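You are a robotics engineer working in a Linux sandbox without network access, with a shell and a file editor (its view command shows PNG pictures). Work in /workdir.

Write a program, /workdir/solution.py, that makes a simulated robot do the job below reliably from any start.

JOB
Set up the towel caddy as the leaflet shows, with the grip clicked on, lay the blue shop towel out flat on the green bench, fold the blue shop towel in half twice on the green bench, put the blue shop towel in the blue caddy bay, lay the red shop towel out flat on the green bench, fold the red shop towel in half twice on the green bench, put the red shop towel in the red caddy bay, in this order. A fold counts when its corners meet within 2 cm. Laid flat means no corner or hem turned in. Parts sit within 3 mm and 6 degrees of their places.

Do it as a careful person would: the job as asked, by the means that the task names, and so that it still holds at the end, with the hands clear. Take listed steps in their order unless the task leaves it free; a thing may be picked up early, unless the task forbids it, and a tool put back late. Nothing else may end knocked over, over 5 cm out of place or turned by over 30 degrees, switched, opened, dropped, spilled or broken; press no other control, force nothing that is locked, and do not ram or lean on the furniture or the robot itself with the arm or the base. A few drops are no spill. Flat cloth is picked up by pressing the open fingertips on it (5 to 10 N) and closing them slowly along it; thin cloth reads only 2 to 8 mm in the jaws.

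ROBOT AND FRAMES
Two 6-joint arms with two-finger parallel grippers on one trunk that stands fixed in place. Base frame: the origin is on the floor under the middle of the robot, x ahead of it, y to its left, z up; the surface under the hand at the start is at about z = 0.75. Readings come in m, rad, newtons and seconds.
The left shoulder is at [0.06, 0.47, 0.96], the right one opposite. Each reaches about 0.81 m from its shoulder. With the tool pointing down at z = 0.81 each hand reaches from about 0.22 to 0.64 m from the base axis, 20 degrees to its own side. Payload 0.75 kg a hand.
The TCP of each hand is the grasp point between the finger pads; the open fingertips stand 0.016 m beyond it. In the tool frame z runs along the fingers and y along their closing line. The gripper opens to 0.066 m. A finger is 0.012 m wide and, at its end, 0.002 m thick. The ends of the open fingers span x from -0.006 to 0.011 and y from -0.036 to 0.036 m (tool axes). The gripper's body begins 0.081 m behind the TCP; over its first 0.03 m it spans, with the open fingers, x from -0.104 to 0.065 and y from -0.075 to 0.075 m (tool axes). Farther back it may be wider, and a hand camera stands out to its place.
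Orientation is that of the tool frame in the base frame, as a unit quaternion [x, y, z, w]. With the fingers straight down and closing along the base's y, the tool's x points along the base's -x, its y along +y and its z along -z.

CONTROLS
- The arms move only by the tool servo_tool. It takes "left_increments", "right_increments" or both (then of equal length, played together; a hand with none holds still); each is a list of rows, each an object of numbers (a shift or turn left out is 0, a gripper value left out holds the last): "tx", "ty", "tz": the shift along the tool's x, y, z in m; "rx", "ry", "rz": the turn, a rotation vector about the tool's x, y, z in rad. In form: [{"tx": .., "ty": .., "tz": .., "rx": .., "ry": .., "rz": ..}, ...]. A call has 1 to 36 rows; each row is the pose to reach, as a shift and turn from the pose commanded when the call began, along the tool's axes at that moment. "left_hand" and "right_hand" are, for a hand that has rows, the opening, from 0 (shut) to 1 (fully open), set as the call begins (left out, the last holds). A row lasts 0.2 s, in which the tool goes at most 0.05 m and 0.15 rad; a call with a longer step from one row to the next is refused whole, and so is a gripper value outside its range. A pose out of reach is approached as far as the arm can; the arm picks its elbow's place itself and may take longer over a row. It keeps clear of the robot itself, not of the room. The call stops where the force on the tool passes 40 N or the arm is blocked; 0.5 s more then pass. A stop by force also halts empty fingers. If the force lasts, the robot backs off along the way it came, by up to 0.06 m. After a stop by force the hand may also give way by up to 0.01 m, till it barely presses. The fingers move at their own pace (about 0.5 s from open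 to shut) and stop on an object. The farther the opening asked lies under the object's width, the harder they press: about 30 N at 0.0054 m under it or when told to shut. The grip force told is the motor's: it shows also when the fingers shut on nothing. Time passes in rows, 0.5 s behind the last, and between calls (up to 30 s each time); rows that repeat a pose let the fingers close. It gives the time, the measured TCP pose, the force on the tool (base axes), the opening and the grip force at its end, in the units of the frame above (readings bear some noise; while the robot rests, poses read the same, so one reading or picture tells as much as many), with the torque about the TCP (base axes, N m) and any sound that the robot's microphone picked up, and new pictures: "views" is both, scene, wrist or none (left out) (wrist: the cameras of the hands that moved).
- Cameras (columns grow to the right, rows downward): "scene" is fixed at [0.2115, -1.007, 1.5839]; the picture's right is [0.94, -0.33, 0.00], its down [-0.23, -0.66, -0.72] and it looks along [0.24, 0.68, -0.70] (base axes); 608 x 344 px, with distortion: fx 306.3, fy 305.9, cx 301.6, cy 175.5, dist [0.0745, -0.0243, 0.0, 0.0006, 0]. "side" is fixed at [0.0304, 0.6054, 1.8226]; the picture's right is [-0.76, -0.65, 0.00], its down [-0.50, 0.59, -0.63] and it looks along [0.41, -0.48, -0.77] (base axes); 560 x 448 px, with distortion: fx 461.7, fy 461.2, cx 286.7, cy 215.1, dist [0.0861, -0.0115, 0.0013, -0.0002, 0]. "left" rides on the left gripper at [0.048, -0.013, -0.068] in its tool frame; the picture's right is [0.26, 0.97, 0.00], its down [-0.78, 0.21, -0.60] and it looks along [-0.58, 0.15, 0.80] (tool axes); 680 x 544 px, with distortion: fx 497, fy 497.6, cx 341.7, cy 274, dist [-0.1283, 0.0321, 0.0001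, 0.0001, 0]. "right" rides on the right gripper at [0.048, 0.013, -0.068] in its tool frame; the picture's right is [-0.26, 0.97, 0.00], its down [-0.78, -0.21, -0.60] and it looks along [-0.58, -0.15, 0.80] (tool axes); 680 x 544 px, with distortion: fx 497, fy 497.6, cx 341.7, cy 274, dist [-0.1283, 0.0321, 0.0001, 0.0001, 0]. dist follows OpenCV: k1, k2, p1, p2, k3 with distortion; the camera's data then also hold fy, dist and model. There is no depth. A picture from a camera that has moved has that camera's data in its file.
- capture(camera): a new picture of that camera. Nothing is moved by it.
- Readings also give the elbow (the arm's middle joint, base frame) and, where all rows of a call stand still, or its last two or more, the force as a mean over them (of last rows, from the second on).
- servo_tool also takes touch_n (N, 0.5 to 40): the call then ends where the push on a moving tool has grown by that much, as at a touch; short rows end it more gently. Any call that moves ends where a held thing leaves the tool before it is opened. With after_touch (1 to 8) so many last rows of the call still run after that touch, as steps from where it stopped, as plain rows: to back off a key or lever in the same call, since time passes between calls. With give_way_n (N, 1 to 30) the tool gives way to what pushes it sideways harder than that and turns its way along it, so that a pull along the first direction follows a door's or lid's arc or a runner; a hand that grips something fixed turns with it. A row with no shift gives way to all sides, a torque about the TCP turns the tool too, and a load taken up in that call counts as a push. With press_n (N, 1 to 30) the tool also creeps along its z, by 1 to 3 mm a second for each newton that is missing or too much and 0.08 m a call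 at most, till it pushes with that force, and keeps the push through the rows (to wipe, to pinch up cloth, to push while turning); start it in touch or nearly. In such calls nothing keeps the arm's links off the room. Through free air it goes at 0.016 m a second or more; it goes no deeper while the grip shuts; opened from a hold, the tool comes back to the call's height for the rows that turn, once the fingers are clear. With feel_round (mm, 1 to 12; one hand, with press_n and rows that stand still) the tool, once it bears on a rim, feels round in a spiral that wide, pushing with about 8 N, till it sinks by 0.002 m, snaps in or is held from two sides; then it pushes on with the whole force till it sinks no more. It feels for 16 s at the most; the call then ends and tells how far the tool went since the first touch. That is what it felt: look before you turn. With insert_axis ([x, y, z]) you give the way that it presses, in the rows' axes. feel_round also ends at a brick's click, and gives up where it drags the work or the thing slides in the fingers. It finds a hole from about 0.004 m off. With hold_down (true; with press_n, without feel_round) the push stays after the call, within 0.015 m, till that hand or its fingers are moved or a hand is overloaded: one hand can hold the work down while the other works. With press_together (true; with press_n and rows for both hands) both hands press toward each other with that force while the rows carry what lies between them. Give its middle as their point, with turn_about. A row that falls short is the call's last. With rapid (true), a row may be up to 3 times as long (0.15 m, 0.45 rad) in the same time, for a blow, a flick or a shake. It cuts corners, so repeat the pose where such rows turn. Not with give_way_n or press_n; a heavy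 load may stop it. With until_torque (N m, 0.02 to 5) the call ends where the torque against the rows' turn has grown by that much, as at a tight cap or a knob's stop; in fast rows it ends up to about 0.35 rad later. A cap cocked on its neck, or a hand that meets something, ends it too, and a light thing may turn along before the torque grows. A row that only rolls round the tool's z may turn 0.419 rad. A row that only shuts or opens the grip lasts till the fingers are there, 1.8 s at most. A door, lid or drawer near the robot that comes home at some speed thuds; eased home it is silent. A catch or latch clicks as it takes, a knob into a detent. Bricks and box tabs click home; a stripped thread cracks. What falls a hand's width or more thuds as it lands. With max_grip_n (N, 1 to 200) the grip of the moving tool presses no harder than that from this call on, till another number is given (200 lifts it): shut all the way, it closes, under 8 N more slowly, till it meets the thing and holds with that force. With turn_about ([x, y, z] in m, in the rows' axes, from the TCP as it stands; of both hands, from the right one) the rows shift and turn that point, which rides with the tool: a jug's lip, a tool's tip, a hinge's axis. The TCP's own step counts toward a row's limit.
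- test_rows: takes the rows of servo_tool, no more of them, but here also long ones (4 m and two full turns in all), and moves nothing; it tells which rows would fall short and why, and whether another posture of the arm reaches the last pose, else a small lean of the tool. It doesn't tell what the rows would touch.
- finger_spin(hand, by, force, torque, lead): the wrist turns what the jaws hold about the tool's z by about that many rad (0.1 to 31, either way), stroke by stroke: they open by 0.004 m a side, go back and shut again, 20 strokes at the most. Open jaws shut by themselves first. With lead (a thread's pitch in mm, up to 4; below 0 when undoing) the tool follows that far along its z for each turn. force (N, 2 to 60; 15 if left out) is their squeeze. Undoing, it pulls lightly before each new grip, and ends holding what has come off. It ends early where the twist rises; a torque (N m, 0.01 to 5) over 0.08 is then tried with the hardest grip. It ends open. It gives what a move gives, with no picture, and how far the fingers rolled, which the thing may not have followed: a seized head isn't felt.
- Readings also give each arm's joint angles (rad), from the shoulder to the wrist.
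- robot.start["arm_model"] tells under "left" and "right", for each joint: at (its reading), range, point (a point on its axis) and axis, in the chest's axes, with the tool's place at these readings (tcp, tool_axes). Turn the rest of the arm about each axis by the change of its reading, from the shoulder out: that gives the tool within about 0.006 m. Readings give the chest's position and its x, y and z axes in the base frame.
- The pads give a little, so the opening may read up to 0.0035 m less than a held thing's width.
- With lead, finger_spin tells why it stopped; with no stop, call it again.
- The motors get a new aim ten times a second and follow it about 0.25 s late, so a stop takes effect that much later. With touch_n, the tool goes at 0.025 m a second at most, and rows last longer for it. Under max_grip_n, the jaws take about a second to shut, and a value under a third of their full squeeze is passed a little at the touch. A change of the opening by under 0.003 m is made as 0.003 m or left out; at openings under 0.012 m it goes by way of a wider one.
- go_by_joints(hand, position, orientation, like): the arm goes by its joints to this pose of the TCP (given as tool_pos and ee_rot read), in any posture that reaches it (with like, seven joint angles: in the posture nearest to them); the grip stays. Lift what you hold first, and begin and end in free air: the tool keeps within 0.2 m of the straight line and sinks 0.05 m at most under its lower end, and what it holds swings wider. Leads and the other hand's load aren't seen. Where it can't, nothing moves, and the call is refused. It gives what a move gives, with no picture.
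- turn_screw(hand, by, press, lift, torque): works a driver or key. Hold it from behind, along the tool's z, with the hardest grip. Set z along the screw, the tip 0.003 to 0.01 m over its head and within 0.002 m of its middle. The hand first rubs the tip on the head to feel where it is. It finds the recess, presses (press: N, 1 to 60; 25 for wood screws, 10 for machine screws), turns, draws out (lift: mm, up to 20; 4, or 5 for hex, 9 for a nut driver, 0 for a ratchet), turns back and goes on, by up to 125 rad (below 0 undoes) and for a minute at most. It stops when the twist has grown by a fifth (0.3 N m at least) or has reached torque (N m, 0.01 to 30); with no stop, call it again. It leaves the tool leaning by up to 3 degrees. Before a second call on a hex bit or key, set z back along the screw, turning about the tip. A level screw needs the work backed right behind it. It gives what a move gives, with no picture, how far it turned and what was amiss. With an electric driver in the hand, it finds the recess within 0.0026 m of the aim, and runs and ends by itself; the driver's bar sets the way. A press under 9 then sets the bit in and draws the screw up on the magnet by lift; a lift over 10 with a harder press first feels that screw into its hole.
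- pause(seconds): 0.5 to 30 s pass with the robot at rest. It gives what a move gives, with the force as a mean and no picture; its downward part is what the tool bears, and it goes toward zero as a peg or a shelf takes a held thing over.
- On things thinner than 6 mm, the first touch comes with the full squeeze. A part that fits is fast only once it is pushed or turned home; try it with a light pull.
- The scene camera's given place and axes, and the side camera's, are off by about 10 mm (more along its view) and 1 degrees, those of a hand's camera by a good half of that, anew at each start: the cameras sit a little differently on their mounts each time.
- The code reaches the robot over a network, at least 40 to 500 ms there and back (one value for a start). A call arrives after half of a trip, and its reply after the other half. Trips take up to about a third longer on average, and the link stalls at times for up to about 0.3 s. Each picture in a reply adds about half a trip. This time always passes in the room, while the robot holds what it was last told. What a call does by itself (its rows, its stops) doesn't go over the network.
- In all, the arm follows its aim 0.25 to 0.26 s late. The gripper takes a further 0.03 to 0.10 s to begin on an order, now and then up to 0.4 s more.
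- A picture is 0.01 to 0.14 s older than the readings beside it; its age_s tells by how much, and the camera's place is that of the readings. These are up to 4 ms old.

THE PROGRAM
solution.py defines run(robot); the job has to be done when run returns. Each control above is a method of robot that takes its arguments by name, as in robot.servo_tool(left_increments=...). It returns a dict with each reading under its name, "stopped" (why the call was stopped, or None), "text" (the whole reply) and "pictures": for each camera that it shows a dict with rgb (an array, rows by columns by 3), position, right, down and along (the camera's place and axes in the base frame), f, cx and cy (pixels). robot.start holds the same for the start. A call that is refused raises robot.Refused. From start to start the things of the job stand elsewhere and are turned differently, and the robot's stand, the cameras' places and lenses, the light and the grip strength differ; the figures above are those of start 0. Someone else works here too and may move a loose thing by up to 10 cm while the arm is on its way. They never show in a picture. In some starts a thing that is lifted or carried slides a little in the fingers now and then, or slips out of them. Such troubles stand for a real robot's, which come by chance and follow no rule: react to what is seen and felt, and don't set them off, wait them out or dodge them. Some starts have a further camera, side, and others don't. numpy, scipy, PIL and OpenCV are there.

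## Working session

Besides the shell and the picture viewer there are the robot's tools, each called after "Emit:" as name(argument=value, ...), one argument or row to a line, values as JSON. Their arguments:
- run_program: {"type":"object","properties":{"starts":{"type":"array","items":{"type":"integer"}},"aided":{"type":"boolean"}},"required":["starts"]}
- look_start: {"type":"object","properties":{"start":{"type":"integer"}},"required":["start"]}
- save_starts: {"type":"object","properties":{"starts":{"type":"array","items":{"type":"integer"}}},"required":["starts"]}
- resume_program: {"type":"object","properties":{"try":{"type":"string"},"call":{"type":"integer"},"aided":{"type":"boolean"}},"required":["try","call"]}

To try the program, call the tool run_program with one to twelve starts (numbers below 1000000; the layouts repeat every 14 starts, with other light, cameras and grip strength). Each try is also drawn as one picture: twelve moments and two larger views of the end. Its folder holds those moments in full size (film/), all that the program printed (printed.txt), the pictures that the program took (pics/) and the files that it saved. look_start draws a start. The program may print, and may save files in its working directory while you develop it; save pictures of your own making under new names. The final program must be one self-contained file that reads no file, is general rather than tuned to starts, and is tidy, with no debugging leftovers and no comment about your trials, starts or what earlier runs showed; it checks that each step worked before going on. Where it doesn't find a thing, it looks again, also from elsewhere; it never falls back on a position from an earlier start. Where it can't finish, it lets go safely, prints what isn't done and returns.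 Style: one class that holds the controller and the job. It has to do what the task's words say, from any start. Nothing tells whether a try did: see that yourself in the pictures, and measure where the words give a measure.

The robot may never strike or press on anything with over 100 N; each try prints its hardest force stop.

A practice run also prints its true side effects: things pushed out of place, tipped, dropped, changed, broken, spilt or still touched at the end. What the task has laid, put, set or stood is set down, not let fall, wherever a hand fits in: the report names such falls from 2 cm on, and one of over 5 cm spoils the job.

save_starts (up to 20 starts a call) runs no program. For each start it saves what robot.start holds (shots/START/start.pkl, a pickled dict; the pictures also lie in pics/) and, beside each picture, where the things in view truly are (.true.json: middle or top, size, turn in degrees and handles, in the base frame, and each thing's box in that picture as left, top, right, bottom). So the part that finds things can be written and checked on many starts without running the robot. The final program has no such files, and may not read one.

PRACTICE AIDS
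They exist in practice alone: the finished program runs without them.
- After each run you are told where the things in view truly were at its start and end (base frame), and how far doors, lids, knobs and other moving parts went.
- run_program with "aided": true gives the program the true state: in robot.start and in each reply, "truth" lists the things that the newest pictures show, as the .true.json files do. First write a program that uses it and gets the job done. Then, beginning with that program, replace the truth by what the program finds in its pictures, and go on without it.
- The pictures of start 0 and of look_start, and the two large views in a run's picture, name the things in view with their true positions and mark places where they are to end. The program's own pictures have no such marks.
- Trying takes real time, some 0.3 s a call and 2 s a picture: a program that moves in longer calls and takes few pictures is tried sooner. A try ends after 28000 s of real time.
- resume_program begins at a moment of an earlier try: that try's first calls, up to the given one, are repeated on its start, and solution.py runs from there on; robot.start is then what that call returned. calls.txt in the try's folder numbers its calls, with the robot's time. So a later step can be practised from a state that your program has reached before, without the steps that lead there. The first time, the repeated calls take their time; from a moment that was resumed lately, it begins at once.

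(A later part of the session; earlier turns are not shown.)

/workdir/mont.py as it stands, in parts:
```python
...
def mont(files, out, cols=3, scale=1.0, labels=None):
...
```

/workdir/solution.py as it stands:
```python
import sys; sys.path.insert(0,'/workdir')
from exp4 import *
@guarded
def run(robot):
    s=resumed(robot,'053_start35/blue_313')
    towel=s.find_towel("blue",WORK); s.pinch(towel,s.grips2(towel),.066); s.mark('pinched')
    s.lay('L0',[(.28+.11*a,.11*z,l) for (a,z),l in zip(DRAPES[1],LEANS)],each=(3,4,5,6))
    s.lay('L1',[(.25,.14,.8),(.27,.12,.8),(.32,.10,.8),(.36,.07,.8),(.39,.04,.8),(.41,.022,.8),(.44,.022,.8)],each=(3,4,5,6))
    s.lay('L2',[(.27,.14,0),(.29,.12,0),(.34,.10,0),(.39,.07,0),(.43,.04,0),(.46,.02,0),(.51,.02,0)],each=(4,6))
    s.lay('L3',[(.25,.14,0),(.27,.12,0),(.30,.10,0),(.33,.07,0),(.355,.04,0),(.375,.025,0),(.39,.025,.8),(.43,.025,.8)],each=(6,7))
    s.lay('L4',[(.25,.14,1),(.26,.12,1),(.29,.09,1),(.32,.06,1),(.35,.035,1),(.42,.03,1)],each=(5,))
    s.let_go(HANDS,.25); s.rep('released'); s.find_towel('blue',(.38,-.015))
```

```bash
cd /workdir && cat full.py exp4.py build.py; ls
```

```text
from devrun import *
K=int(os.getcwd().split('start')[-1]) if 'start' in os.getcwd() else 0
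def full(robot,assemble=True,colours=('blue','red'),cls=Dev):
    s=cls(Counting(robot)); s.has_side='side' in robot.start['pictures']; s.robot.truth=robot.start.get('truth')
    s.log('TUNE',vars(TUNE)); s.calibrate(); s.save('cal')
    if assemble:
        try: s.set_up_caddy()
        except JobError as e: s.log('ASSEMBLY FAILED',e)
    for c in colours:
        try: s.put_away(c); s.log('DONE',c)
        except JobError as e:
            s.log('TOWEL FAILED',c,e)
            for h in HANDS: s.park(h)
            if c=='blue': break
    for h in HANDS: s.park(h)
from full import *
RUN=int(os.path.basename(os.getcwd())[:3]) if os.path.basename(os.getcwd())[:3].isdigit() else 0
def resumed(robot,f):
    s=Exp4.load(robot,'/workdir/runs/'+f+'.pkl'); s.has_side=any('side' in x for x in os.listdir('/workdir/runs/'+f.split('/')[0]+'/pics')); return s
class Exp4(Dev):
    order=None
    def C(s):
        s.robot.capture(camera='side' if s.has_side else 'scene'); return np.array(s.true(s.colour+' shop towel')['own_corners'])*1000-[0,0,750]
    def rep(s,tag,way=1):
        C=s.C()
        if s.order is None: s.order=np.argsort(-way*C[:,0])
        C=C[s.order]; f=lambda a:str(np.round(a).astype(int).tolist()).replace(' ',''); tip=np.mean([fingertips_of(s.pose(h)) for h in HANDS],0)*1000
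        s.log('REP',tag,'back',round(way*(tip[0]-C[0,0])),'along',f(way*(C[0,0]-C[1:,0])),'y',f(C[1:,1]-C[0,1]),'z',f(C[:,2]),'max',round(max(np.linalg.norm(a-b) for a in C for b in C)))
    def grips2(s,towel,folds=1,inset=.02,least=.35):
        (far_right, far_left, near_left, near_right), angle = s.square_of(towel, SIDE / (folds + 1)); spots=[]
        for side, far, near in ((-1, far_left, near_left), (1, far_right, near_right)):
            ahead = unit(far - near); inward = side * np.cross(UP, ahead); spot = (far + near) / 2 + 0.03 * inward
            before, behind, beside = (s.span_of(towel, spot, axis) for axis in (ahead, -ahead, -inward))
            spots.append(spot + (before - behind) / 2 * ahead + (inset - beside) * inward)
        left, right = spots; along = unit(right - left); ahead = np.cross(UP, along)
        s.g=s.plan_grips({"left": (left, along, ahead), "right": (right, -along, ahead)}, least)
        s.mid=(left+right)/2; s.sq=turn((-np.pi / 2 - bearing(along)) * UP); return s.g
    def P(s,x,z,most,way=1):
        for lean in np.r_[most:0:-0.05*np.sign(most or 1), 0]:
            poses = {hand: fingertips_over((x, WORK[1], 0) + s.sq @ (grip.point - s.mid), turn([0, way * lean, 0]) @ s.sq @ s.grip_pose(grip)[1], z) for hand, grip in s.g.items()}
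            if all(s.can_work(hand, pose) for hand, pose in poses.items()): break
        s.leans.append(round(lean,2)); return poses
    def lay(s,tag,stops,way=1,speed=.12,each=()):
        s.leans=[]; S=[s.P(*x,way) for x in stops]; s.log('LAY',tag,s.leans)
        s.carry({h:[raised(s.arms[h].goal,BENCH_Z+.145-fingertips_of(s.arms[h].goal)[2]),S[0][h]] for h in HANDS},.12); s.hold(HANDS,2); s.rep(tag+' hang',way)
        cuts=[1,*each,len(S)]
        for a,b in zip(cuts,cuts[1:]):
            s.carry(seq(*S[a:b]),speed); s.rep(f'{tag} {b-1}',way)
import glob,sys
src=''.join(open(f).read() for f in sorted(glob.glob('/workdir/src/p*.py')))
open('/workdir/job.py','w').write(src)
if len(sys.argv)>1: open('/workdir/solution.py','w').write(src)
__pycache__
an.py
an2.py
an3.py
an4.py
base.py
build.py
cal.pkl
cal2.pkl
dev.py
devrun.py
dry.py
dry2.py
exp1.py
exp2.py
exp3.py
exp4.py
fits.pkl
full.py
job.py
lf.sh
lg.sh
mont.py
p7_old.txt
p7_old2.txt
pics
pri.pkl
runs
seen.pkl
sh.py
shots
so.py
solution.py
src
ss.py
start0
sv.py
sw.py
t1.py
t10.py
t11.py
t12.py
t13.py
t14.py
t15.py
t16.py
t17.py
t18.py
t19.py
t2.py
t20.py
t21.py
t22.py
t23.py
t24.py
t25.py
t26.py
t27.py
t28.py
t29.py
t3.py
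t30.py
t4.py
t5.py
t6.py
t7.py
t8.py
t9.py
v
vis.py
```

```bash
cd /workdir && cat devrun.py t20.py so.py lg.sh; ls runs/053_start30 | head -50
```

```text
import sys,pickle,time,os; sys.path.insert(0,'/workdir')
from job import *
del run
import job
np.set_printoptions(linewidth=200,suppress=True,precision=4,legacy='1.25')
r=np.radians
SKIP=('left_','right_','chest','time_s','stops so','left joints allow','right joints allow')
class Counting:
    """robot proxy that counts calls"""
    def __init__(s,robot,n=0): s._r=robot; s.n=n; s.start=robot.start; s.Refused=robot.Refused; s.truth=None; s.t=0
    def __getattr__(s,k):
        f=getattr(s._r,k)
        def g(*a,**kw):
            s.n+=1; o=f(*a,**kw)
            if o.get('truth'): s.truth=o['truth']
            s.t=o.get('time_s',s.t)
            odd=[l[:400] for l in o.get('text','').split('\n') if l and not l.startswith(SKIP)]
            if odd and k not in ('capture','test_rows'): print(f'[{s.n}] TEXT',odd,file=open('log.txt','a'))
            return o
        return g
def tidy(x):
    if isinstance(x,np.ndarray): return tidy(x.tolist())
    if isinstance(x,(list,tuple)): return [tidy(y) for y in x]
    if isinstance(x,dict): return {k:tidy(y) for k,y in x.items()}
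    if isinstance(x,(float,np.floating)): return float(f'{x:.3g}') if abs(x)<1 and abs(x)>=5e-4 else round(float(x),1)
    return x
class Dev(TowelJob):
    def log(s,*a):
        with open('log.txt','a') as f: print(f'[{s.robot.n} {s.robot.t:.0f}s]',*map(tidy,a),file=f)
    def save(s,name):
        d={k:v for k,v in s.__dict__.items() if k not in ('robot','state')}
        pickle.dump((d,s.robot.n),open(name+'.pkl','wb')); s.log('saved',name,'call',s.robot.n,time.strftime('%H:%M:%S'))
    @classmethod
    def load(c,robot,f):
        d,n=pickle.load(open(f,'rb')); s=c.__new__(c); s.chance=np.random.default_rng(0); s.__dict__.update(d); s.robot=Counting(robot,n); s.state=robot.start; return s
    def follow(s,paths,*a,**k):
        o=super().follow(paths,*a,**k)
        m={h:gap(p[-1],s.pose(h)) for h,p in paths.items()}
        if o or any(np.abs(x[:3]).max()>.005 for x in m.values()): s.log('MISS',o,{h:(x[:3]*1000).round().tolist() for h,x in m.items()})
        return o
    def rel(s,pose):
        p=compose(invert(s.caddy),pose); return (p[0]*1000).round(1).tolist(),np.degrees(turn_of(p[1])).round(1).tolist()
    def txt(s): return txt(s)
    def seen(s,towel,views):
        t=s.robot.truth and s.true(towel.colour+' shop towel'); q=s.quad_of(towel)
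        s.log('SEEN',towel.colour,'area',towel.area/SIDE**2,'sides',(q.sides*1000).round().astype(int),'blur',q.blurs.round(1),'doubt',[round(c.doubt,1) for c in s.corners_of(towel)[:5]],
              'TRUE',t and ((np.array(t['own_corners'])*1000-[0,0,750]).round().astype(int),t['lies_open'],t['top_z'],'maxd',round(1000*max(np.linalg.norm(np.subtract(a,b)) for a in t['own_corners'] for b in t['own_corners']))))
        cv2.imwrite(f'o_{s.robot.n:03d}.png',draw_towel(s,towel,views,t)); return towel
    def truth(s,tag):
        if not s.robot.truth: return
        s.robot.capture(camera='side' if s.has_side else 'scene')
        c=getattr(s,'colour','blue'); t=s.true(c+' shop towel')
        if t:
            C=np.array(t['own_corners'])*1000-[0,0,750]
            s.log('TRUE',tag,C.round().astype(int),t['lies_open'],t['top_z'],'maxd',round(max(np.linalg.norm(a-b) for a in C for b in C)))
    has_side=False
    def find_towel(s,c,*a): s.colour=c; return super().find_towel(c,*a)
    def mark(s,part): s.save(getattr(part,'name',part).replace(' ','_'))
    def look(s,hand):
        v=super().look(hand); os.makedirs('views',exist_ok=True)
        pickle.dump((strip(v),s.caddy,getattr(s,'held',None),s.robot.truth),open(f'views/{s.robot.n:03d}.pkl','wb')); return v
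    def true(s,name):
        T=s.robot.truth; T=T['things'] if isinstance(T,dict) else T
        for t in T:
            if t['name']==name: return t
import traceback
def guarded(f):
    def run(robot):
        try: f(robot)
        except Exception:
            open('log.txt','a').write(traceback.format_exc()); print('FAILED see log')
    return run
def tw(s,c='blue',cam='side'):
    o=s.robot.capture(camera=cam); t=s.true(c+' shop towel')
    s.log(c,t and (t['own_corners'],t['lies_open'],t['top_z'])); return t
def tip_pose(point,R,h=0.0):
    return (at(point,h)-R@[0.0039,0,0.0155],R)
def pinch(s,grips,opening=0.5,force=7,**kw):
    s.move({h:(p[0]+0.03*UP,p[1]) for h,p in grips.items()},grip={h:opening for h in grips})
    paths={h:[(p[0]+z*UP,p[1]) for z in (0.018,0.008,0.002,0,0,0,0)] for h,p in grips.items()}
    s.follow(paths,forces={h:np.outer([0,0,0,.4,.8,1,1],-force*UP) for h in grips})
    for h in grips: s.log(h,'pressed',gap(grips[h],s.pose(h))*1000,s.state[h+'_contact_force'])
    s.hold(list(grips),1,grip={h:0 for h in grips},**kw)
    for h in grips: s.log(h,'shut',gap(grips[h],s.pose(h))*1000,s.width(h),s.state[h+'_gripper_force'])
def ortho(views,centre,half=0.24,step=0.0008,h=0.001):
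    G=grid(np.array(centre[:2])-half,np.array(centre[:2])+half,step,h); acc=0; w=0
    for v in views:
        px=pixels_of(v,G); m=(sample(v.masks['seen'],px)>0.99)*(1.0 if v is views[0] else 1e-3)+1e-7; acc=acc+sample(v.rgb,px)*m[...,None]; w=w+m
    return np.ascontiguousarray(np.clip(acc/w[...,None],0,255).astype(np.uint8)[::-1,::-1,::-1])
def snap(s,hand,centre,c='blue',d=0.42,half=0.24,two=False):
    centre=at(centre,0); V=[]
    for spin in (3,-1.5 if hand=='right' else 1.5)[:1+two]:
        s.jump(hand,s.vantage(hand,centre,d,(0,0),spin)); V.append(s.look(hand))
    step=half/300; im=ortho(V,centre,half,step); t=s.robot.truth and s.true(c+' shop towel')
    if t:
        s.log(c,t['own_corners'],t['lies_open'],t['top_z'])
        for k,p in enumerate(t['own_corners']):
            u=(int((centre[1]+half-p[1])/step),int((centre[0]+half-p[0])/step)); cv2.circle(im,u,3,(0,255,255),1); cv2.putText(im,str(k),(u[0]+6,u[1]),0,0.4,(0,255,255))
    cv2.imwrite(f'o_{s.robot.n:03d}.png',im); return t
def corners(s,c='blue'):
    C=np.array(s.true(c+' shop towel')['own_corners']); C[:,2]=.75; return C
def two(x,z,half,yc=0.0,lean=0,pitch=10):
    """both hands holding a hem along y, closing along x; lean>0: fingers point to +x. x,z are of the fingertips"""
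    out={}
    for h,sd in (('left',1),('right',-1)):
        R=turn([0,-r(lean),0])@hand_down(-sd*np.pi/2,r(pitch)); out[h]=tip_pose([x,yc+sd*half],R,z)
    return out
def seq(*L): return {h:[l[h] for l in L] for h in L[0]}
def hemgrips(A,B,inward,inset=0.016,w=0.03,out=0.004,pitch=10):
    """A left corner, B right corner"""
    G={}; e=unit(B-A); n=np.cross(UP,e); n*=np.sign(n@inward)
    for h,P,d in (('left',A,e),('right',B,-e)):
        G[h]=tip_pose(P+d*inset+n*(w/2-out),hand_down(bearing(d),r(pitch)))
    return G
def scoop(s,h,edge_pt,n,R0,w=0.036,out=0.008,tilt=0,force=4,steps=4,still=1.0,log=True):
    """edge_pt on the hem, n inward. R0 vertical hand with tool y along +-n. tilt>0: fingers point inward."""
    R=turn(np.cross(n,UP)*r(tilt))@R0; y=R[:,1]*np.sign(R[:,1]@n)
    def at_width(wk):
        outer=at(edge_pt,0)+n*(-out+(w-wk)*(0.5+0.5*still)*np.cos(r(tilt)))
        return (outer+y*wk/2-R@[.0039,0,.0155]+UP*.002*np.sin(r(tilt)),R)
    P=at_width(w); s.jump(h,(P[0]+.08*UP,R)); s.move({h:(P[0]+0.03*UP,R)},grip={h:w/JAW})
    s.follow({h:[(P[0]+z*UP,R) for z in (0.018,0.008,0.002,0,0,0)]},forces={h:np.outer([0,0,0,.4,.8,1],-force*UP)})
    s.log('pressed',gap(P,s.pose(h))[:3]*1000)
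    if log: s.look(h)
    for wk in np.linspace(w,0.006,steps+1)[1:]:
        P=at_width(wk); s.follow({h:[P]},forces={h:-force*UP},grip={h:wk/JAW if wk>.0061 else 0},max_grip_n=30)
        if log and wk<w*.6 and wk>.0061: s.look(h)
    s.log('shut',gap(P,s.pose(h))[:3]*1000,s.width(h),s.state[h+'_gripper_force'])
    if log: s.look(h)
    return P
def tip_of(P): return P[0]+P[1]@[.0039,0,.0155]
def arc(P,d,D,lean=0,end=.008,pitch=0):
    out=[]
    for f,hh in ((.1,.11),(.3,.29),(.5,.40),(.7,.31),(.87,.16),(.97,.05),(1,0)):
        R=turn(np.cross(UP,d)*r(lean)*max(0,2*f-1))@P[1]@turn([0,-r(pitch)*min(1,2*f),0])
        out.append(tip_pose(tip_of(P)+d*D*f,R,hh*D+end*f))
    return out
def aim(s,hand,target,d,az,tilt,spin0=None):
    """tool pose whose camera looks at target from distance d, looking toward bearing az, tilt from vertical"""
    arm=s.arms[hand]; best=None
    for spin in sorted(np.arange(-3.1,3.15,.15),key=lambda a:abs(wrap(a-(spin0 or 0)))):
        R=turn(-tilt*heading(az+np.pi/2))@turn([0,0,az+spin+np.pi/2])@np.diag([1.,-1,-1])
        P=compose((target-d*R[:,2],R),invert(arm.mount)); q=s.posture(hand,P,.1)
        body=P[0]+np.array(list(itertools.product((-.105,.07),(-.075,.075),(-.081,-.14))))@P[1].T
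        tips=P[0]+np.array([[0,.036,.016],[0,-.036,.016]])@P[1].T
        if q is not None and s.clear_of_room(P) and body[:,2].min()>.835 and tips[:,2].min()>.80 and P[0][0]>.2: return P
def strip(v):
    import copy; w=copy.copy(v); w.rgb=np.clip(v.rgb,0,255).astype(np.uint8); w.masks={'seen':v.masks['seen']>0}; return w
def txt(s): return [l[:200] for l in s.state['text'].split('\n') if l and not l.startswith(SKIP)]
def cp(s,u,v,z,yaw=0,pitch=0):
    R=hand_down(r(yaw),r(pitch)); return compose(s.caddy,(np.array([u,v,z])/1000-R@[.0039,0,.0155],R))
def where(s,h='right'): return (tip_of(compose(invert(s.caddy),s.pose(h)))*1000).round(1)
def tr(s,*names):
    s.robot.capture(camera='side')
    for n in names:
        t=s.true(n); c=s.true('towel caddy'); s.log(n,t and ((np.array(t['centre'])-[*c['centre'][:2],.75])@turn([0,0,r(c['yaw']+90)])*1000,t['yaw']-c['yaw'],t['tilt'],t['foot_top_z']),c['centre'],c['yaw'])
X=np.array([1.,0,0]); Y=np.array([0,1.,0])
def pat(s,h,p,force=8,yaw=0,pitch=0,z=.002):
    P=tip_pose(p,hand_down(r(yaw),r(pitch)),z)
    s.jump(h,raised(P,.07)); s.move({h:raised(P,.03)},grip={h:0})
    s.follow({h:[raised(P,z) for z in (.018,.008,.002,0,0,0,0)]},forces={h:np.outer([0,0,0,.4,.8,1,1],-force*UP)})
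    s.log('pat',gap(P,s.pose(h))[:3]*1000); s.move({h:raised(P,.07)})
def cs(s,c='blue'):
    t=tw(s,c); C=np.array(t['own_corners']); return C
def slide(s,h,p0,yaw0,p1,yaw1,force=3,n=14,opening=1.0,z=.002):
    P=tip_pose(p0,hand_down(r(yaw0)),z); Q=tip_pose(p1,hand_down(r(yaw1)),z)
    s.jump(h,raised(P,.07)); s.move({h:raised(P,.03)},grip={h:opening})
    s.follow({h:[raised(P,z) for z in (.018,.008,.002,0,0)]},forces={h:np.outer([0,0,0,.5,1],-force*UP)})
    s.log('down',gap(P,s.pose(h))[:3]*1000)
    s.follow({h:[blend(P,Q,k/n) for k in range(1,n+1)]+[Q]},forces={h:-force*UP})
    s.log('slid',gap(Q,s.pose(h))*1000); s.move({h:raised(Q,.07)})
def low(point,R,h=0.0):
    """tool pose with the fingertips' middle over point and their lowest corner at height h"""
    P=tip_pose(point,R,h); return raised(P,.005*abs(R[2,0]))
def scoop2(s,G,n,w=0.036,out=0.008,tilt=4,force=4,steps=4,jump=True):
    """G: hand -> (point on hem, R0)"""
    def at_width(h,wk):
        R=turn(np.cross(n,UP)*r(tilt))@G[h][1]
        return low(G[h][0]+n*(-out+w-wk/2),R,wk/2*np.sin(r(tilt)))
    P={h:at_width(h,w) for h in G}
    if jump:
        for h in G: s.jump(h,nudge(P[h],np.r_[0,.03*(1 if h=='left' else -1),.08,0,0,0]))
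    s.move({h:raised(P[h],.03) for h in G},grip={h:w/JAW for h in G})
    s.follow({h:[raised(P[h],z) for z in (0.018,0.008,0.002,0,0,0)] for h in G},forces={h:np.outer([0,0,0,.4,.8,1],-force*UP) for h in G})
    s.log('pressed',[gap(P[h],s.pose(h))[:3]*1000 for h in G])
    for wk in np.linspace(w,0.006,steps+1)[1:]:
        P={h:at_width(h,wk) for h in G}; s.follow({h:[P[h]] for h in G},forces={h:-force*UP for h in G},grip={h:wk/JAW if wk>.0061 else 0 for h in G},max_grip_n=30)
    s.hold(list(G),2)
    s.log('shut',[(gap(P[h],s.pose(h))[:3]*1000,s.width(h)) for h in G])
    return P
def arc2(P,T,lean=20,end=.008,shape=((.1,.11),(.3,.29),(.5,.40),(.7,.31),(.87,.16),(.97,.05),(1,0))):
    a=tip_of(P); d=np.r_[(T-a)[:2],0]; D=np.linalg.norm(d)
    return [low(a+d*f,turn(np.cross(UP,d/D)*r(lean)*max(0,2*f-1))@P[1],hh*D+end*f) for f,hh in shape]
def views3(s,c=(.41,-.02),d=.42):
    V=[]
    for h,L in (('left',(((-.3,.5),2.0),((-.35,-.45),0.5))),('right',(((-.3,-.5),-2.0),))):
        for slant,spin in L:
            P=s.vantage(h,at(c,0),d,slant,spin)
            s.log(h,slant,spin,P is not None and (compose(P,s.arms[h].mount)[0]))
            if P is not None and s.try_jump(h,P): V.append(s.look(h))
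        s.park(h)
    return V
def views3(s,c=(.41,-.02),d=.43,h='left',park=True):
    V=[]
    for slant,spin in (((.3,.6),2.5),((-.6,.25),-1.0),((-.1,-.45),1.5)):
        P=s.vantage(h,at(c,0),d,slant,spin)
        s.log(h,slant,spin,P is not None and (compose(P,s.arms[h].mount)[0]-at(c,0)))
        if P is not None and s.try_jump(h,P): V.append(s.look(h))
    if park: s.park(h)
    step=.25/300; im=ortho(V,at(c,0),.25,step); t=tw(s)
    cv2.imwrite(f'o_{s.robot.n:03d}.png',im)
    return V,t
def cpinch(s,G,w=.026,inset=.018,pitch=15,force=6):
    """G: hand->(corner, inward angle)"""
    P={h:low(np.array([*c[:2],0])+inset*heading(a),hand_down(a,r(pitch))) for h,(c,a) in G.items()}
    for h in P: s.jump(h,raised(P[h],.09))
    pinch(s,P,w/JAW,force=force,max_grip_n=30)
    return P
def both(x,z,half,yaw,pitch=10,yc=-.02):
    return {h:tip_pose([x,yc+sd*half],hand_down(-sd*r(yaw),r(pitch)),z) for h,sd in (('left',1),('right',-1))}

def draw_towel(s,towel,views,t=None,half=.2):
    c=towel.centre; step=half/200; im=ortho(views[::-1],c,half,step); im=np.clip(im*1.25,0,255).astype(np.uint8)
    uv=lambda p:(int(round((c[1]+half-p[1])/step-1)),int(round((c[0]+half-p[0])/step-1)))
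    cols=cv2.applyColorMap(np.clip(towel.blur/7*255,0,255).astype(np.uint8)[:,None],cv2.COLORMAP_JET)[:,0]
    for p,q in list(zip(towel.outline,cols))[::5]: cv2.circle(im,uv(p),0,q.tolist(),-1)
    for k in s.corners_of(towel)[:5]:
        if k.doubt<5: u=uv(k.point); cv2.putText(im,f'{k.doubt:.1f}',(u[0]+4,u[1]+14),0,.4,(255,255,255))
    for k,p in enumerate(t['own_corners'] if t else []):
        u=uv(p); cv2.circle(im,u,3,(0,255,255),1); cv2.putText(im,str(k),(u[0]+5,u[1]-3),0,0.35,(0,255,255))
    cv2.putText(im,f'{c[0]:.2f},{c[1]:.2f}'+(f' {t["lies_open"]}' if t else ''),(5,392),0,.4,(255,255,255))
    return im
def tc(s,c='blue',tag=''):
    s.robot.capture(camera='side' if 'side' in s.robot.start.get('pictures',{'side':1}) or True else 'scene'); t=s.true(c+' shop towel')
    s.log('TRUE',tag,t and ((np.array(t['own_corners'])*1000-[0,0,750]).round().astype(int),t['lies_open'],t['top_z'])); return t and np.array(t['own_corners'])
def iron(s,grips,inside=.036,reach=.058,tilt=-.03,force=3,steps=5,jump=False):
    def poses(w): return {h:s.hem_pose(g,inside-w/2,w/2*np.sin(abs(tilt)),tilt) for h,g in grips.items()}
    P=poses(.004)
    if jump:
        mid=np.mean([p[0] for p in P.values()],0)
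        for h,p in P.items(): s.jump(h,(p[0]+.09*UP+.03*unit(p[0]-mid),p[1]))
    s.move({h:raised(p,.04) for h,p in P.items()},grip=dict.fromkeys(P,0.0))
    s.touch_down(P,force)
    for w in np.linspace(.004,reach,steps+1)[1:]:
        s.follow({h:[p] for h,p in poses(w).items()},forces=dict.fromkeys(P,-force*UP),grip=dict.fromkeys(P,w/JAW))
    s.hold(list(P),1)
    s.log('ironed',[(gap(poses(reach)[h],s.pose(h))[:3]*1000,s.width(h)) for h in P])
    s.move({h:s.pose(h)[0]+.08*UP for h in P},speed=.15)
def midpinch(s,towel,spots,pitch,bite=.030,force=7):
    P={h:fingertips_over(p,hand_down(bearing(a),pitch),.001) for h,(p,a) in spots.items()}
    s.approach(towel,P,bite/JAW); s.touch_down(P,force)
    s.hold(list(P),2,grip=dict.fromkeys(P,0.0),max_grip_n=30)
    s.log('pinched',[(gap(P[h],s.pose(h))[:3]*1000,s.width(h)) for h in P]); return P
DRAPE=[(0.0,.150),(.04,.135),(.09,.11),(.14,.07),(.19,.03),(.23,.006)]
def drape(s,P,start,way,half=None,shape=DRAPE,c='blue'):
    """P poses; start: middle point where the lay begins; way: unit direction"""
    mid=np.mean([fingertips_of(p) for p in P.values()],0)
    def at_(pt,z): return {h:fingertips_over(at(pt,0)+fingertips_of(p)-mid,p[1],z) for h,p in P.items()}
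    s.carry(seq(at_(mid,.06),at_(mid,shape[0][1]),at_(start,shape[0][1])),.12); s.hold(list(P),2); tc(s,c,'hanging')
    s.carry(seq(*[at_(np.array(start)+d*np.array(way),z) for d,z in shape[1:]]),.12); tc(s,c,'laid')
    s.log('width',[s.width(h) for h in P]); s.let_go(list(P)); tc(s,c,'released')
def prep(s):
    n=unit([1,1,0])
    g=SimpleNamespace(point=at((.293,-.134),0),inward=n,along=np.cross(UP,n),pitch=0.0)
    s.park('left')
    iron(s,{'right':g},inside=.045,reach=.064,tilt=-.015,jump=True); s.hold(['right'],grip={'right':1.0})
    towel=s.find_towel('blue',WORK)
    C=s.quad_of(towel).corners; o=np.argsort(C[:,0]); near=C[o[:2]]; far=C[o[2:]]; near=near[np.argsort(-near[:,1])]; far=far[np.argsort(-far[:,1])]
    M=near+unit(far-near)*.137; e=unit(M[1]-M[0])
    P=midpinch(s,towel,{'left':(M[0]+.02*e,e),'right':(M[1]-.02*e,-e)},.2)
    drape(s,P,(.50,-.02),(-1,0),shape=[(0.0,.150),(.035,.135),(.08,.11),(.125,.07),(.17,.03),(.21,.006)])
    towel=s.find_towel('blue',(.36,-.02)); s.mark('fold1'); return towel
def quad4(s,towel):
    C=s.quad_of(towel).corners; o=np.argsort(C[:,0]); near=C[o[:2]]; far=C[o[2:]]; return near[np.argsort(-near[:,1])],far[np.argsort(-far[:,1])]
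def iron2(s,pair,centre,turnby=.6):
    G={}
    for h,p,q in zip(HANDS,pair,pair[::-1]):
        e=unit(q-p); n=np.cross(UP,e); n*=np.sign(n@(centre-p)); inward=unit(n*np.cos(turnby)+e*np.sin(turnby)); along=unit(e-(e@inward)*inward)
        G[h]=SimpleNamespace(point=p+.003*along,inward=inward,along=along,pitch=0.1 if p[0]<.45 else .35)
    iron(s,G,inside=.048,reach=.064,tilt=-.015,jump=True); s.hold(HANDS,grip=dict.fromkeys(HANDS,1.0))
SHALLOW=[(0.0,.142),(.02,.127),(.07,.115),(.12,.10),(.165,.075),(.21,.04),(.245,.006)]
def drape2(s,P,start,way,lean,shape,c='blue'):
    mid=np.mean([fingertips_of(p) for p in P.values()],0); T=turn(lean*np.cross(UP,[*way,0]))
    def at_(pt,z,R): return {h:fingertips_over(at(pt,0)+fingertips_of(p)-mid,R@p[1],z) for h,p in P.items()}
    I=np.eye(3)
    s.carry(seq(at_(mid,.06,I),at_(mid,shape[0][1],I),at_(start,shape[0][1],T)),.12); s.hold(list(P),2); tc(s,c,'hanging')
    s.carry(seq(*[at_(np.array(start)+d*np.array(way),z,T) for d,z in shape[1:]]),.12); tc(s,c,'laid')
    s.log('width',[s.width(h) for h in P],[s.joints(h) for h in P])
    s.follow({h:[s.arms[h].goal]*3 for h in P},grip=dict.fromkeys(P,.25))
    s.move({h:[s.pose(h)[0]-.05*s.pose(h)[1][:,2],s.pose(h)[0]-.05*s.pose(h)[1][:,2]+.06*UP] for h in P},speed=.12)
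    s.hold(list(P),grip=dict.fromkeys(P,1.0)); tc(s,c,'released')
def axis_of(s,towel):
    C=s.quad_of(towel).corners; d=np.roll(C,-1,0)-C; k=np.argmax(np.abs(d[:,1])); a=unit(d[k]-d[k-2]); a=np.cross(a,UP); return C.mean(0),a*np.sign(a[0])
def stow2(s,towel,c='blue',force=7):
    m,a=axis_of(s,towel); s.survey(BAY_VIEWS[c][:1])
    P=midpinch(s,towel,{'right':(at(m,.004),a)},0,bite=.066,force=force); tc(s,c,'pinched'); s.look('right')
    B=lambda z:compose(s.caddy,fingertips_at((LABELS[c],0,z),hand_down(0.0)))
    s.carry({'right':[raised(P['right'],.11),B(.115)]},.1); tc(s,c,'over bay'); s.look('right'); s.log(s.width('right'))
    s.move({'right':B(.04)},.08); s.touch_down({'right':B(.011)},3); tc(s,c,'down')
    for w in (.3,.55,.8,1): s.follow({'right':[B(.011)]},forces={'right':-3*UP},grip={'right':w})
    s.hold(['right'],1); tc(s,c,'spread')
    s.move({'right':B(.12)},.1); s.log('stowed',s.is_stowed(c))
from dev import *
import sys
def tiles(run,n,colour,half=.15,size=500):
    fs=[f for f in sorted(glob.glob(f'runs/{run}/views/*.pkl')) if int(f[-7:-4])<=n][-3:]
    V=[pickle.load(open(f,'rb')) for f in fs]
    T=V[-1][3]; T=T['things'] if isinstance(T,dict) else T
    t=[t for t in T if t['name']==colour+' shop towel'][0]; C=np.array(t['own_corners']); c=at(t['centre'],.005); out=[]
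    for v,*_ in V:
        g=np.linspace(half,-half,size); P=c+g[None,:,None]*[0,1,0]+g[:,None,None]*[1,0,0]
        px=pixels_of(v,P).astype(np.float32); im=cv2.remap(v.rgb,px[...,0],px[...,1],cv2.INTER_CUBIC)
        im=np.clip(im.astype(float)*1.4,0,255).astype(np.uint8)[:,:,::-1].copy()
        for k,p in enumerate(C):
            u=(int((c[1]+half-p[1])/half/2*size),int((c[0]+half-p[0])/half/2*size)); cv2.circle(im,u,3,(0,255,255),1); cv2.putText(im,str(k),(u[0]+5,u[1]),0,.5,(0,255,255))
        out.append(im)
    return out
if __name__=='__main__':
    ims=[];labs=[]
    for a in sys.argv[1:]:
        run,n,c=a.split(':'); ims+=tiles(run,int(n),c); labs+=[a]*3
    mont(ims,'v/a.png',3,1,labs)
import sys,glob,os,cv2
from mont import mont
fs=sum([sorted(glob.glob(f'/workdir/runs/{k}*/o_*.png')) for k in sys.argv[1].split(',')],[])
if len(sys.argv)>4: fs=eval('fs['+sys.argv[4]+']')
mont(fs,'/workdir/v/a.png',int(sys.argv[2]),float(sys.argv[3]),[f.split('/')[-2][:3]+f.split('/')[-2][9:]+' '+os.path.basename(f)[2:-4] for f in fs]); print(len(fs))
#!/bin/bash
# lg.sh RUN pattern [width]
for d in /workdir/runs/$1*; do echo "== $(basename $d)"; grep -E "${2:-.}" $d/log.txt | cut -c1-${3:-220}; done
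blue_171.pkl
blue_213.pkl
blue_249.pkl
blue_273.pkl
blue_291.pkl
blue_315.pkl
blue_334.pkl
blue_clip.pkl
cal.pkl
calls.txt
divider.pkl
film
film.png
grip.pkl
log.txt
o_171.png
o_191.png
o_213.png
o_249.png
o_273.png
o_291.png
o_315.png
o_334.png
o_359.png
o_372.png
o_390.png
o_408.png
o_426.png
o_456.png
o_474.png
o_499.png
pics
printed.txt
red_372.pkl
red_390.pkl
red_408.pkl
red_456.pkl
red_474.pkl
red_499.pkl
red_clip.pkl
solution.py
views
```

```bash
cd /workdir && python3 t20.py 053_start30:372:red 053_start30:390:red
```

```text
(no output)
```

View /workdir/v/a.png

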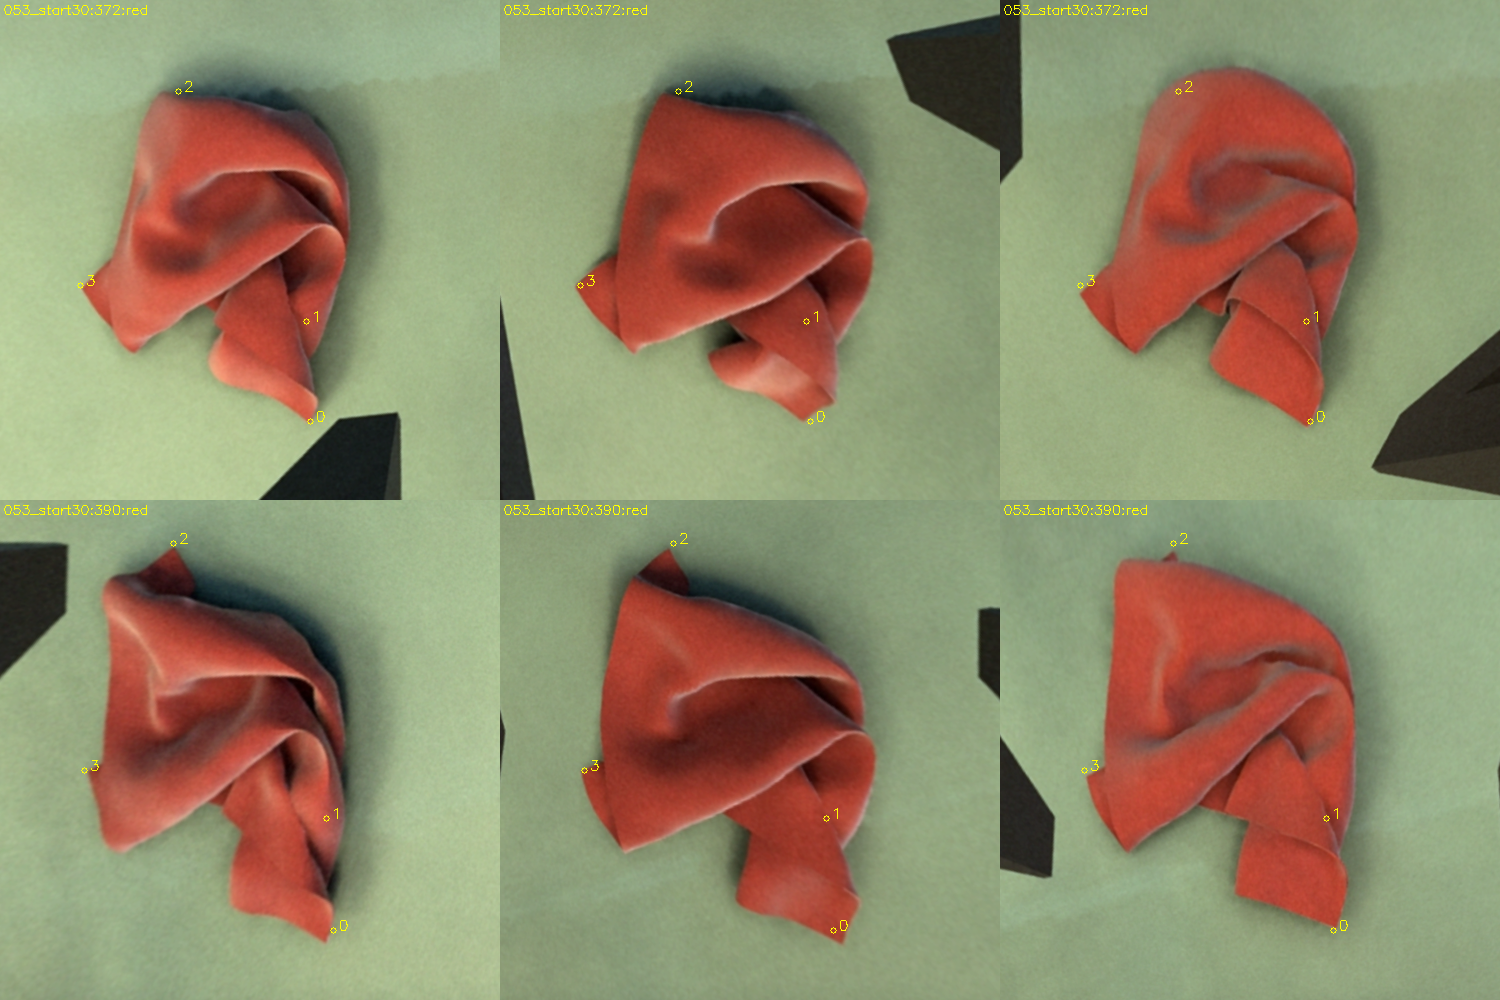

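```bash
cd /workdir && ls runs/043_start17/o_* runs/049_start17/o_* runs/050_start17/o_*; cat mont.py; python3 - <<'E'
import glob,os
from mont import mont
fs=sorted(glob.glob('runs/043_start17/o_*'))[:5]+sorted(glob.glob('runs/049_start17/o_*'))+sorted(glob.glob('runs/050_start17/o_*'))
mont(fs,'v/a.png',4,1.0,[f[5:] for f in fs])
E
```

```text
runs/043_start17/o_048.png
runs/043_start17/o_066.png
runs/043_start17/o_082.png
runs/043_start17/o_098.png
runs/043_start17/o_116.png
runs/043_start17/o_134.png
runs/043_start17/o_153.png
runs/049_start17/o_124.png
runs/049_start17/o_142.png
runs/049_start17/o_165.png
runs/050_start17/o_173.png
runs/050_start17/o_196.png
import sys, cv2, numpy as np
def mont(files, out, cols=3, scale=1.0, labels=None):
    ims=[cv2.imread(f) if isinstance(f,str) else f for f in files]
    ims=[cv2.resize(i,None,fx=scale,fy=scale,interpolation=cv2.INTER_AREA if scale<1 else cv2.INTER_CUBIC) for i in ims]
    h=max(i.shape[0] for i in ims); w=max(i.shape[1] for i in ims)
    rows=(len(ims)+cols-1)//cols
    M=np.zeros((rows*h,cols*w,3),np.uint8)
    for k,i in enumerate(ims):
        r,c=divmod(k,cols); M[r*h:r*h+i.shape[0],c*w:c*w+i.shape[1]]=i
        lab=labels[k] if labels else (files[k][-28:] if isinstance(files[k],str) else str(k))
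        cv2.putText(M,lab,(c*w+3,r*h+14),cv2.FONT_HERSHEY_SIMPLEX,0.45,(0,255,255),1)
    cv2.imwrite(out,M)
if __name__=='__main__':
    mont(sys.argv[4:],sys.argv[1],int(sys.argv[2]),float(sys.argv[3]))
```

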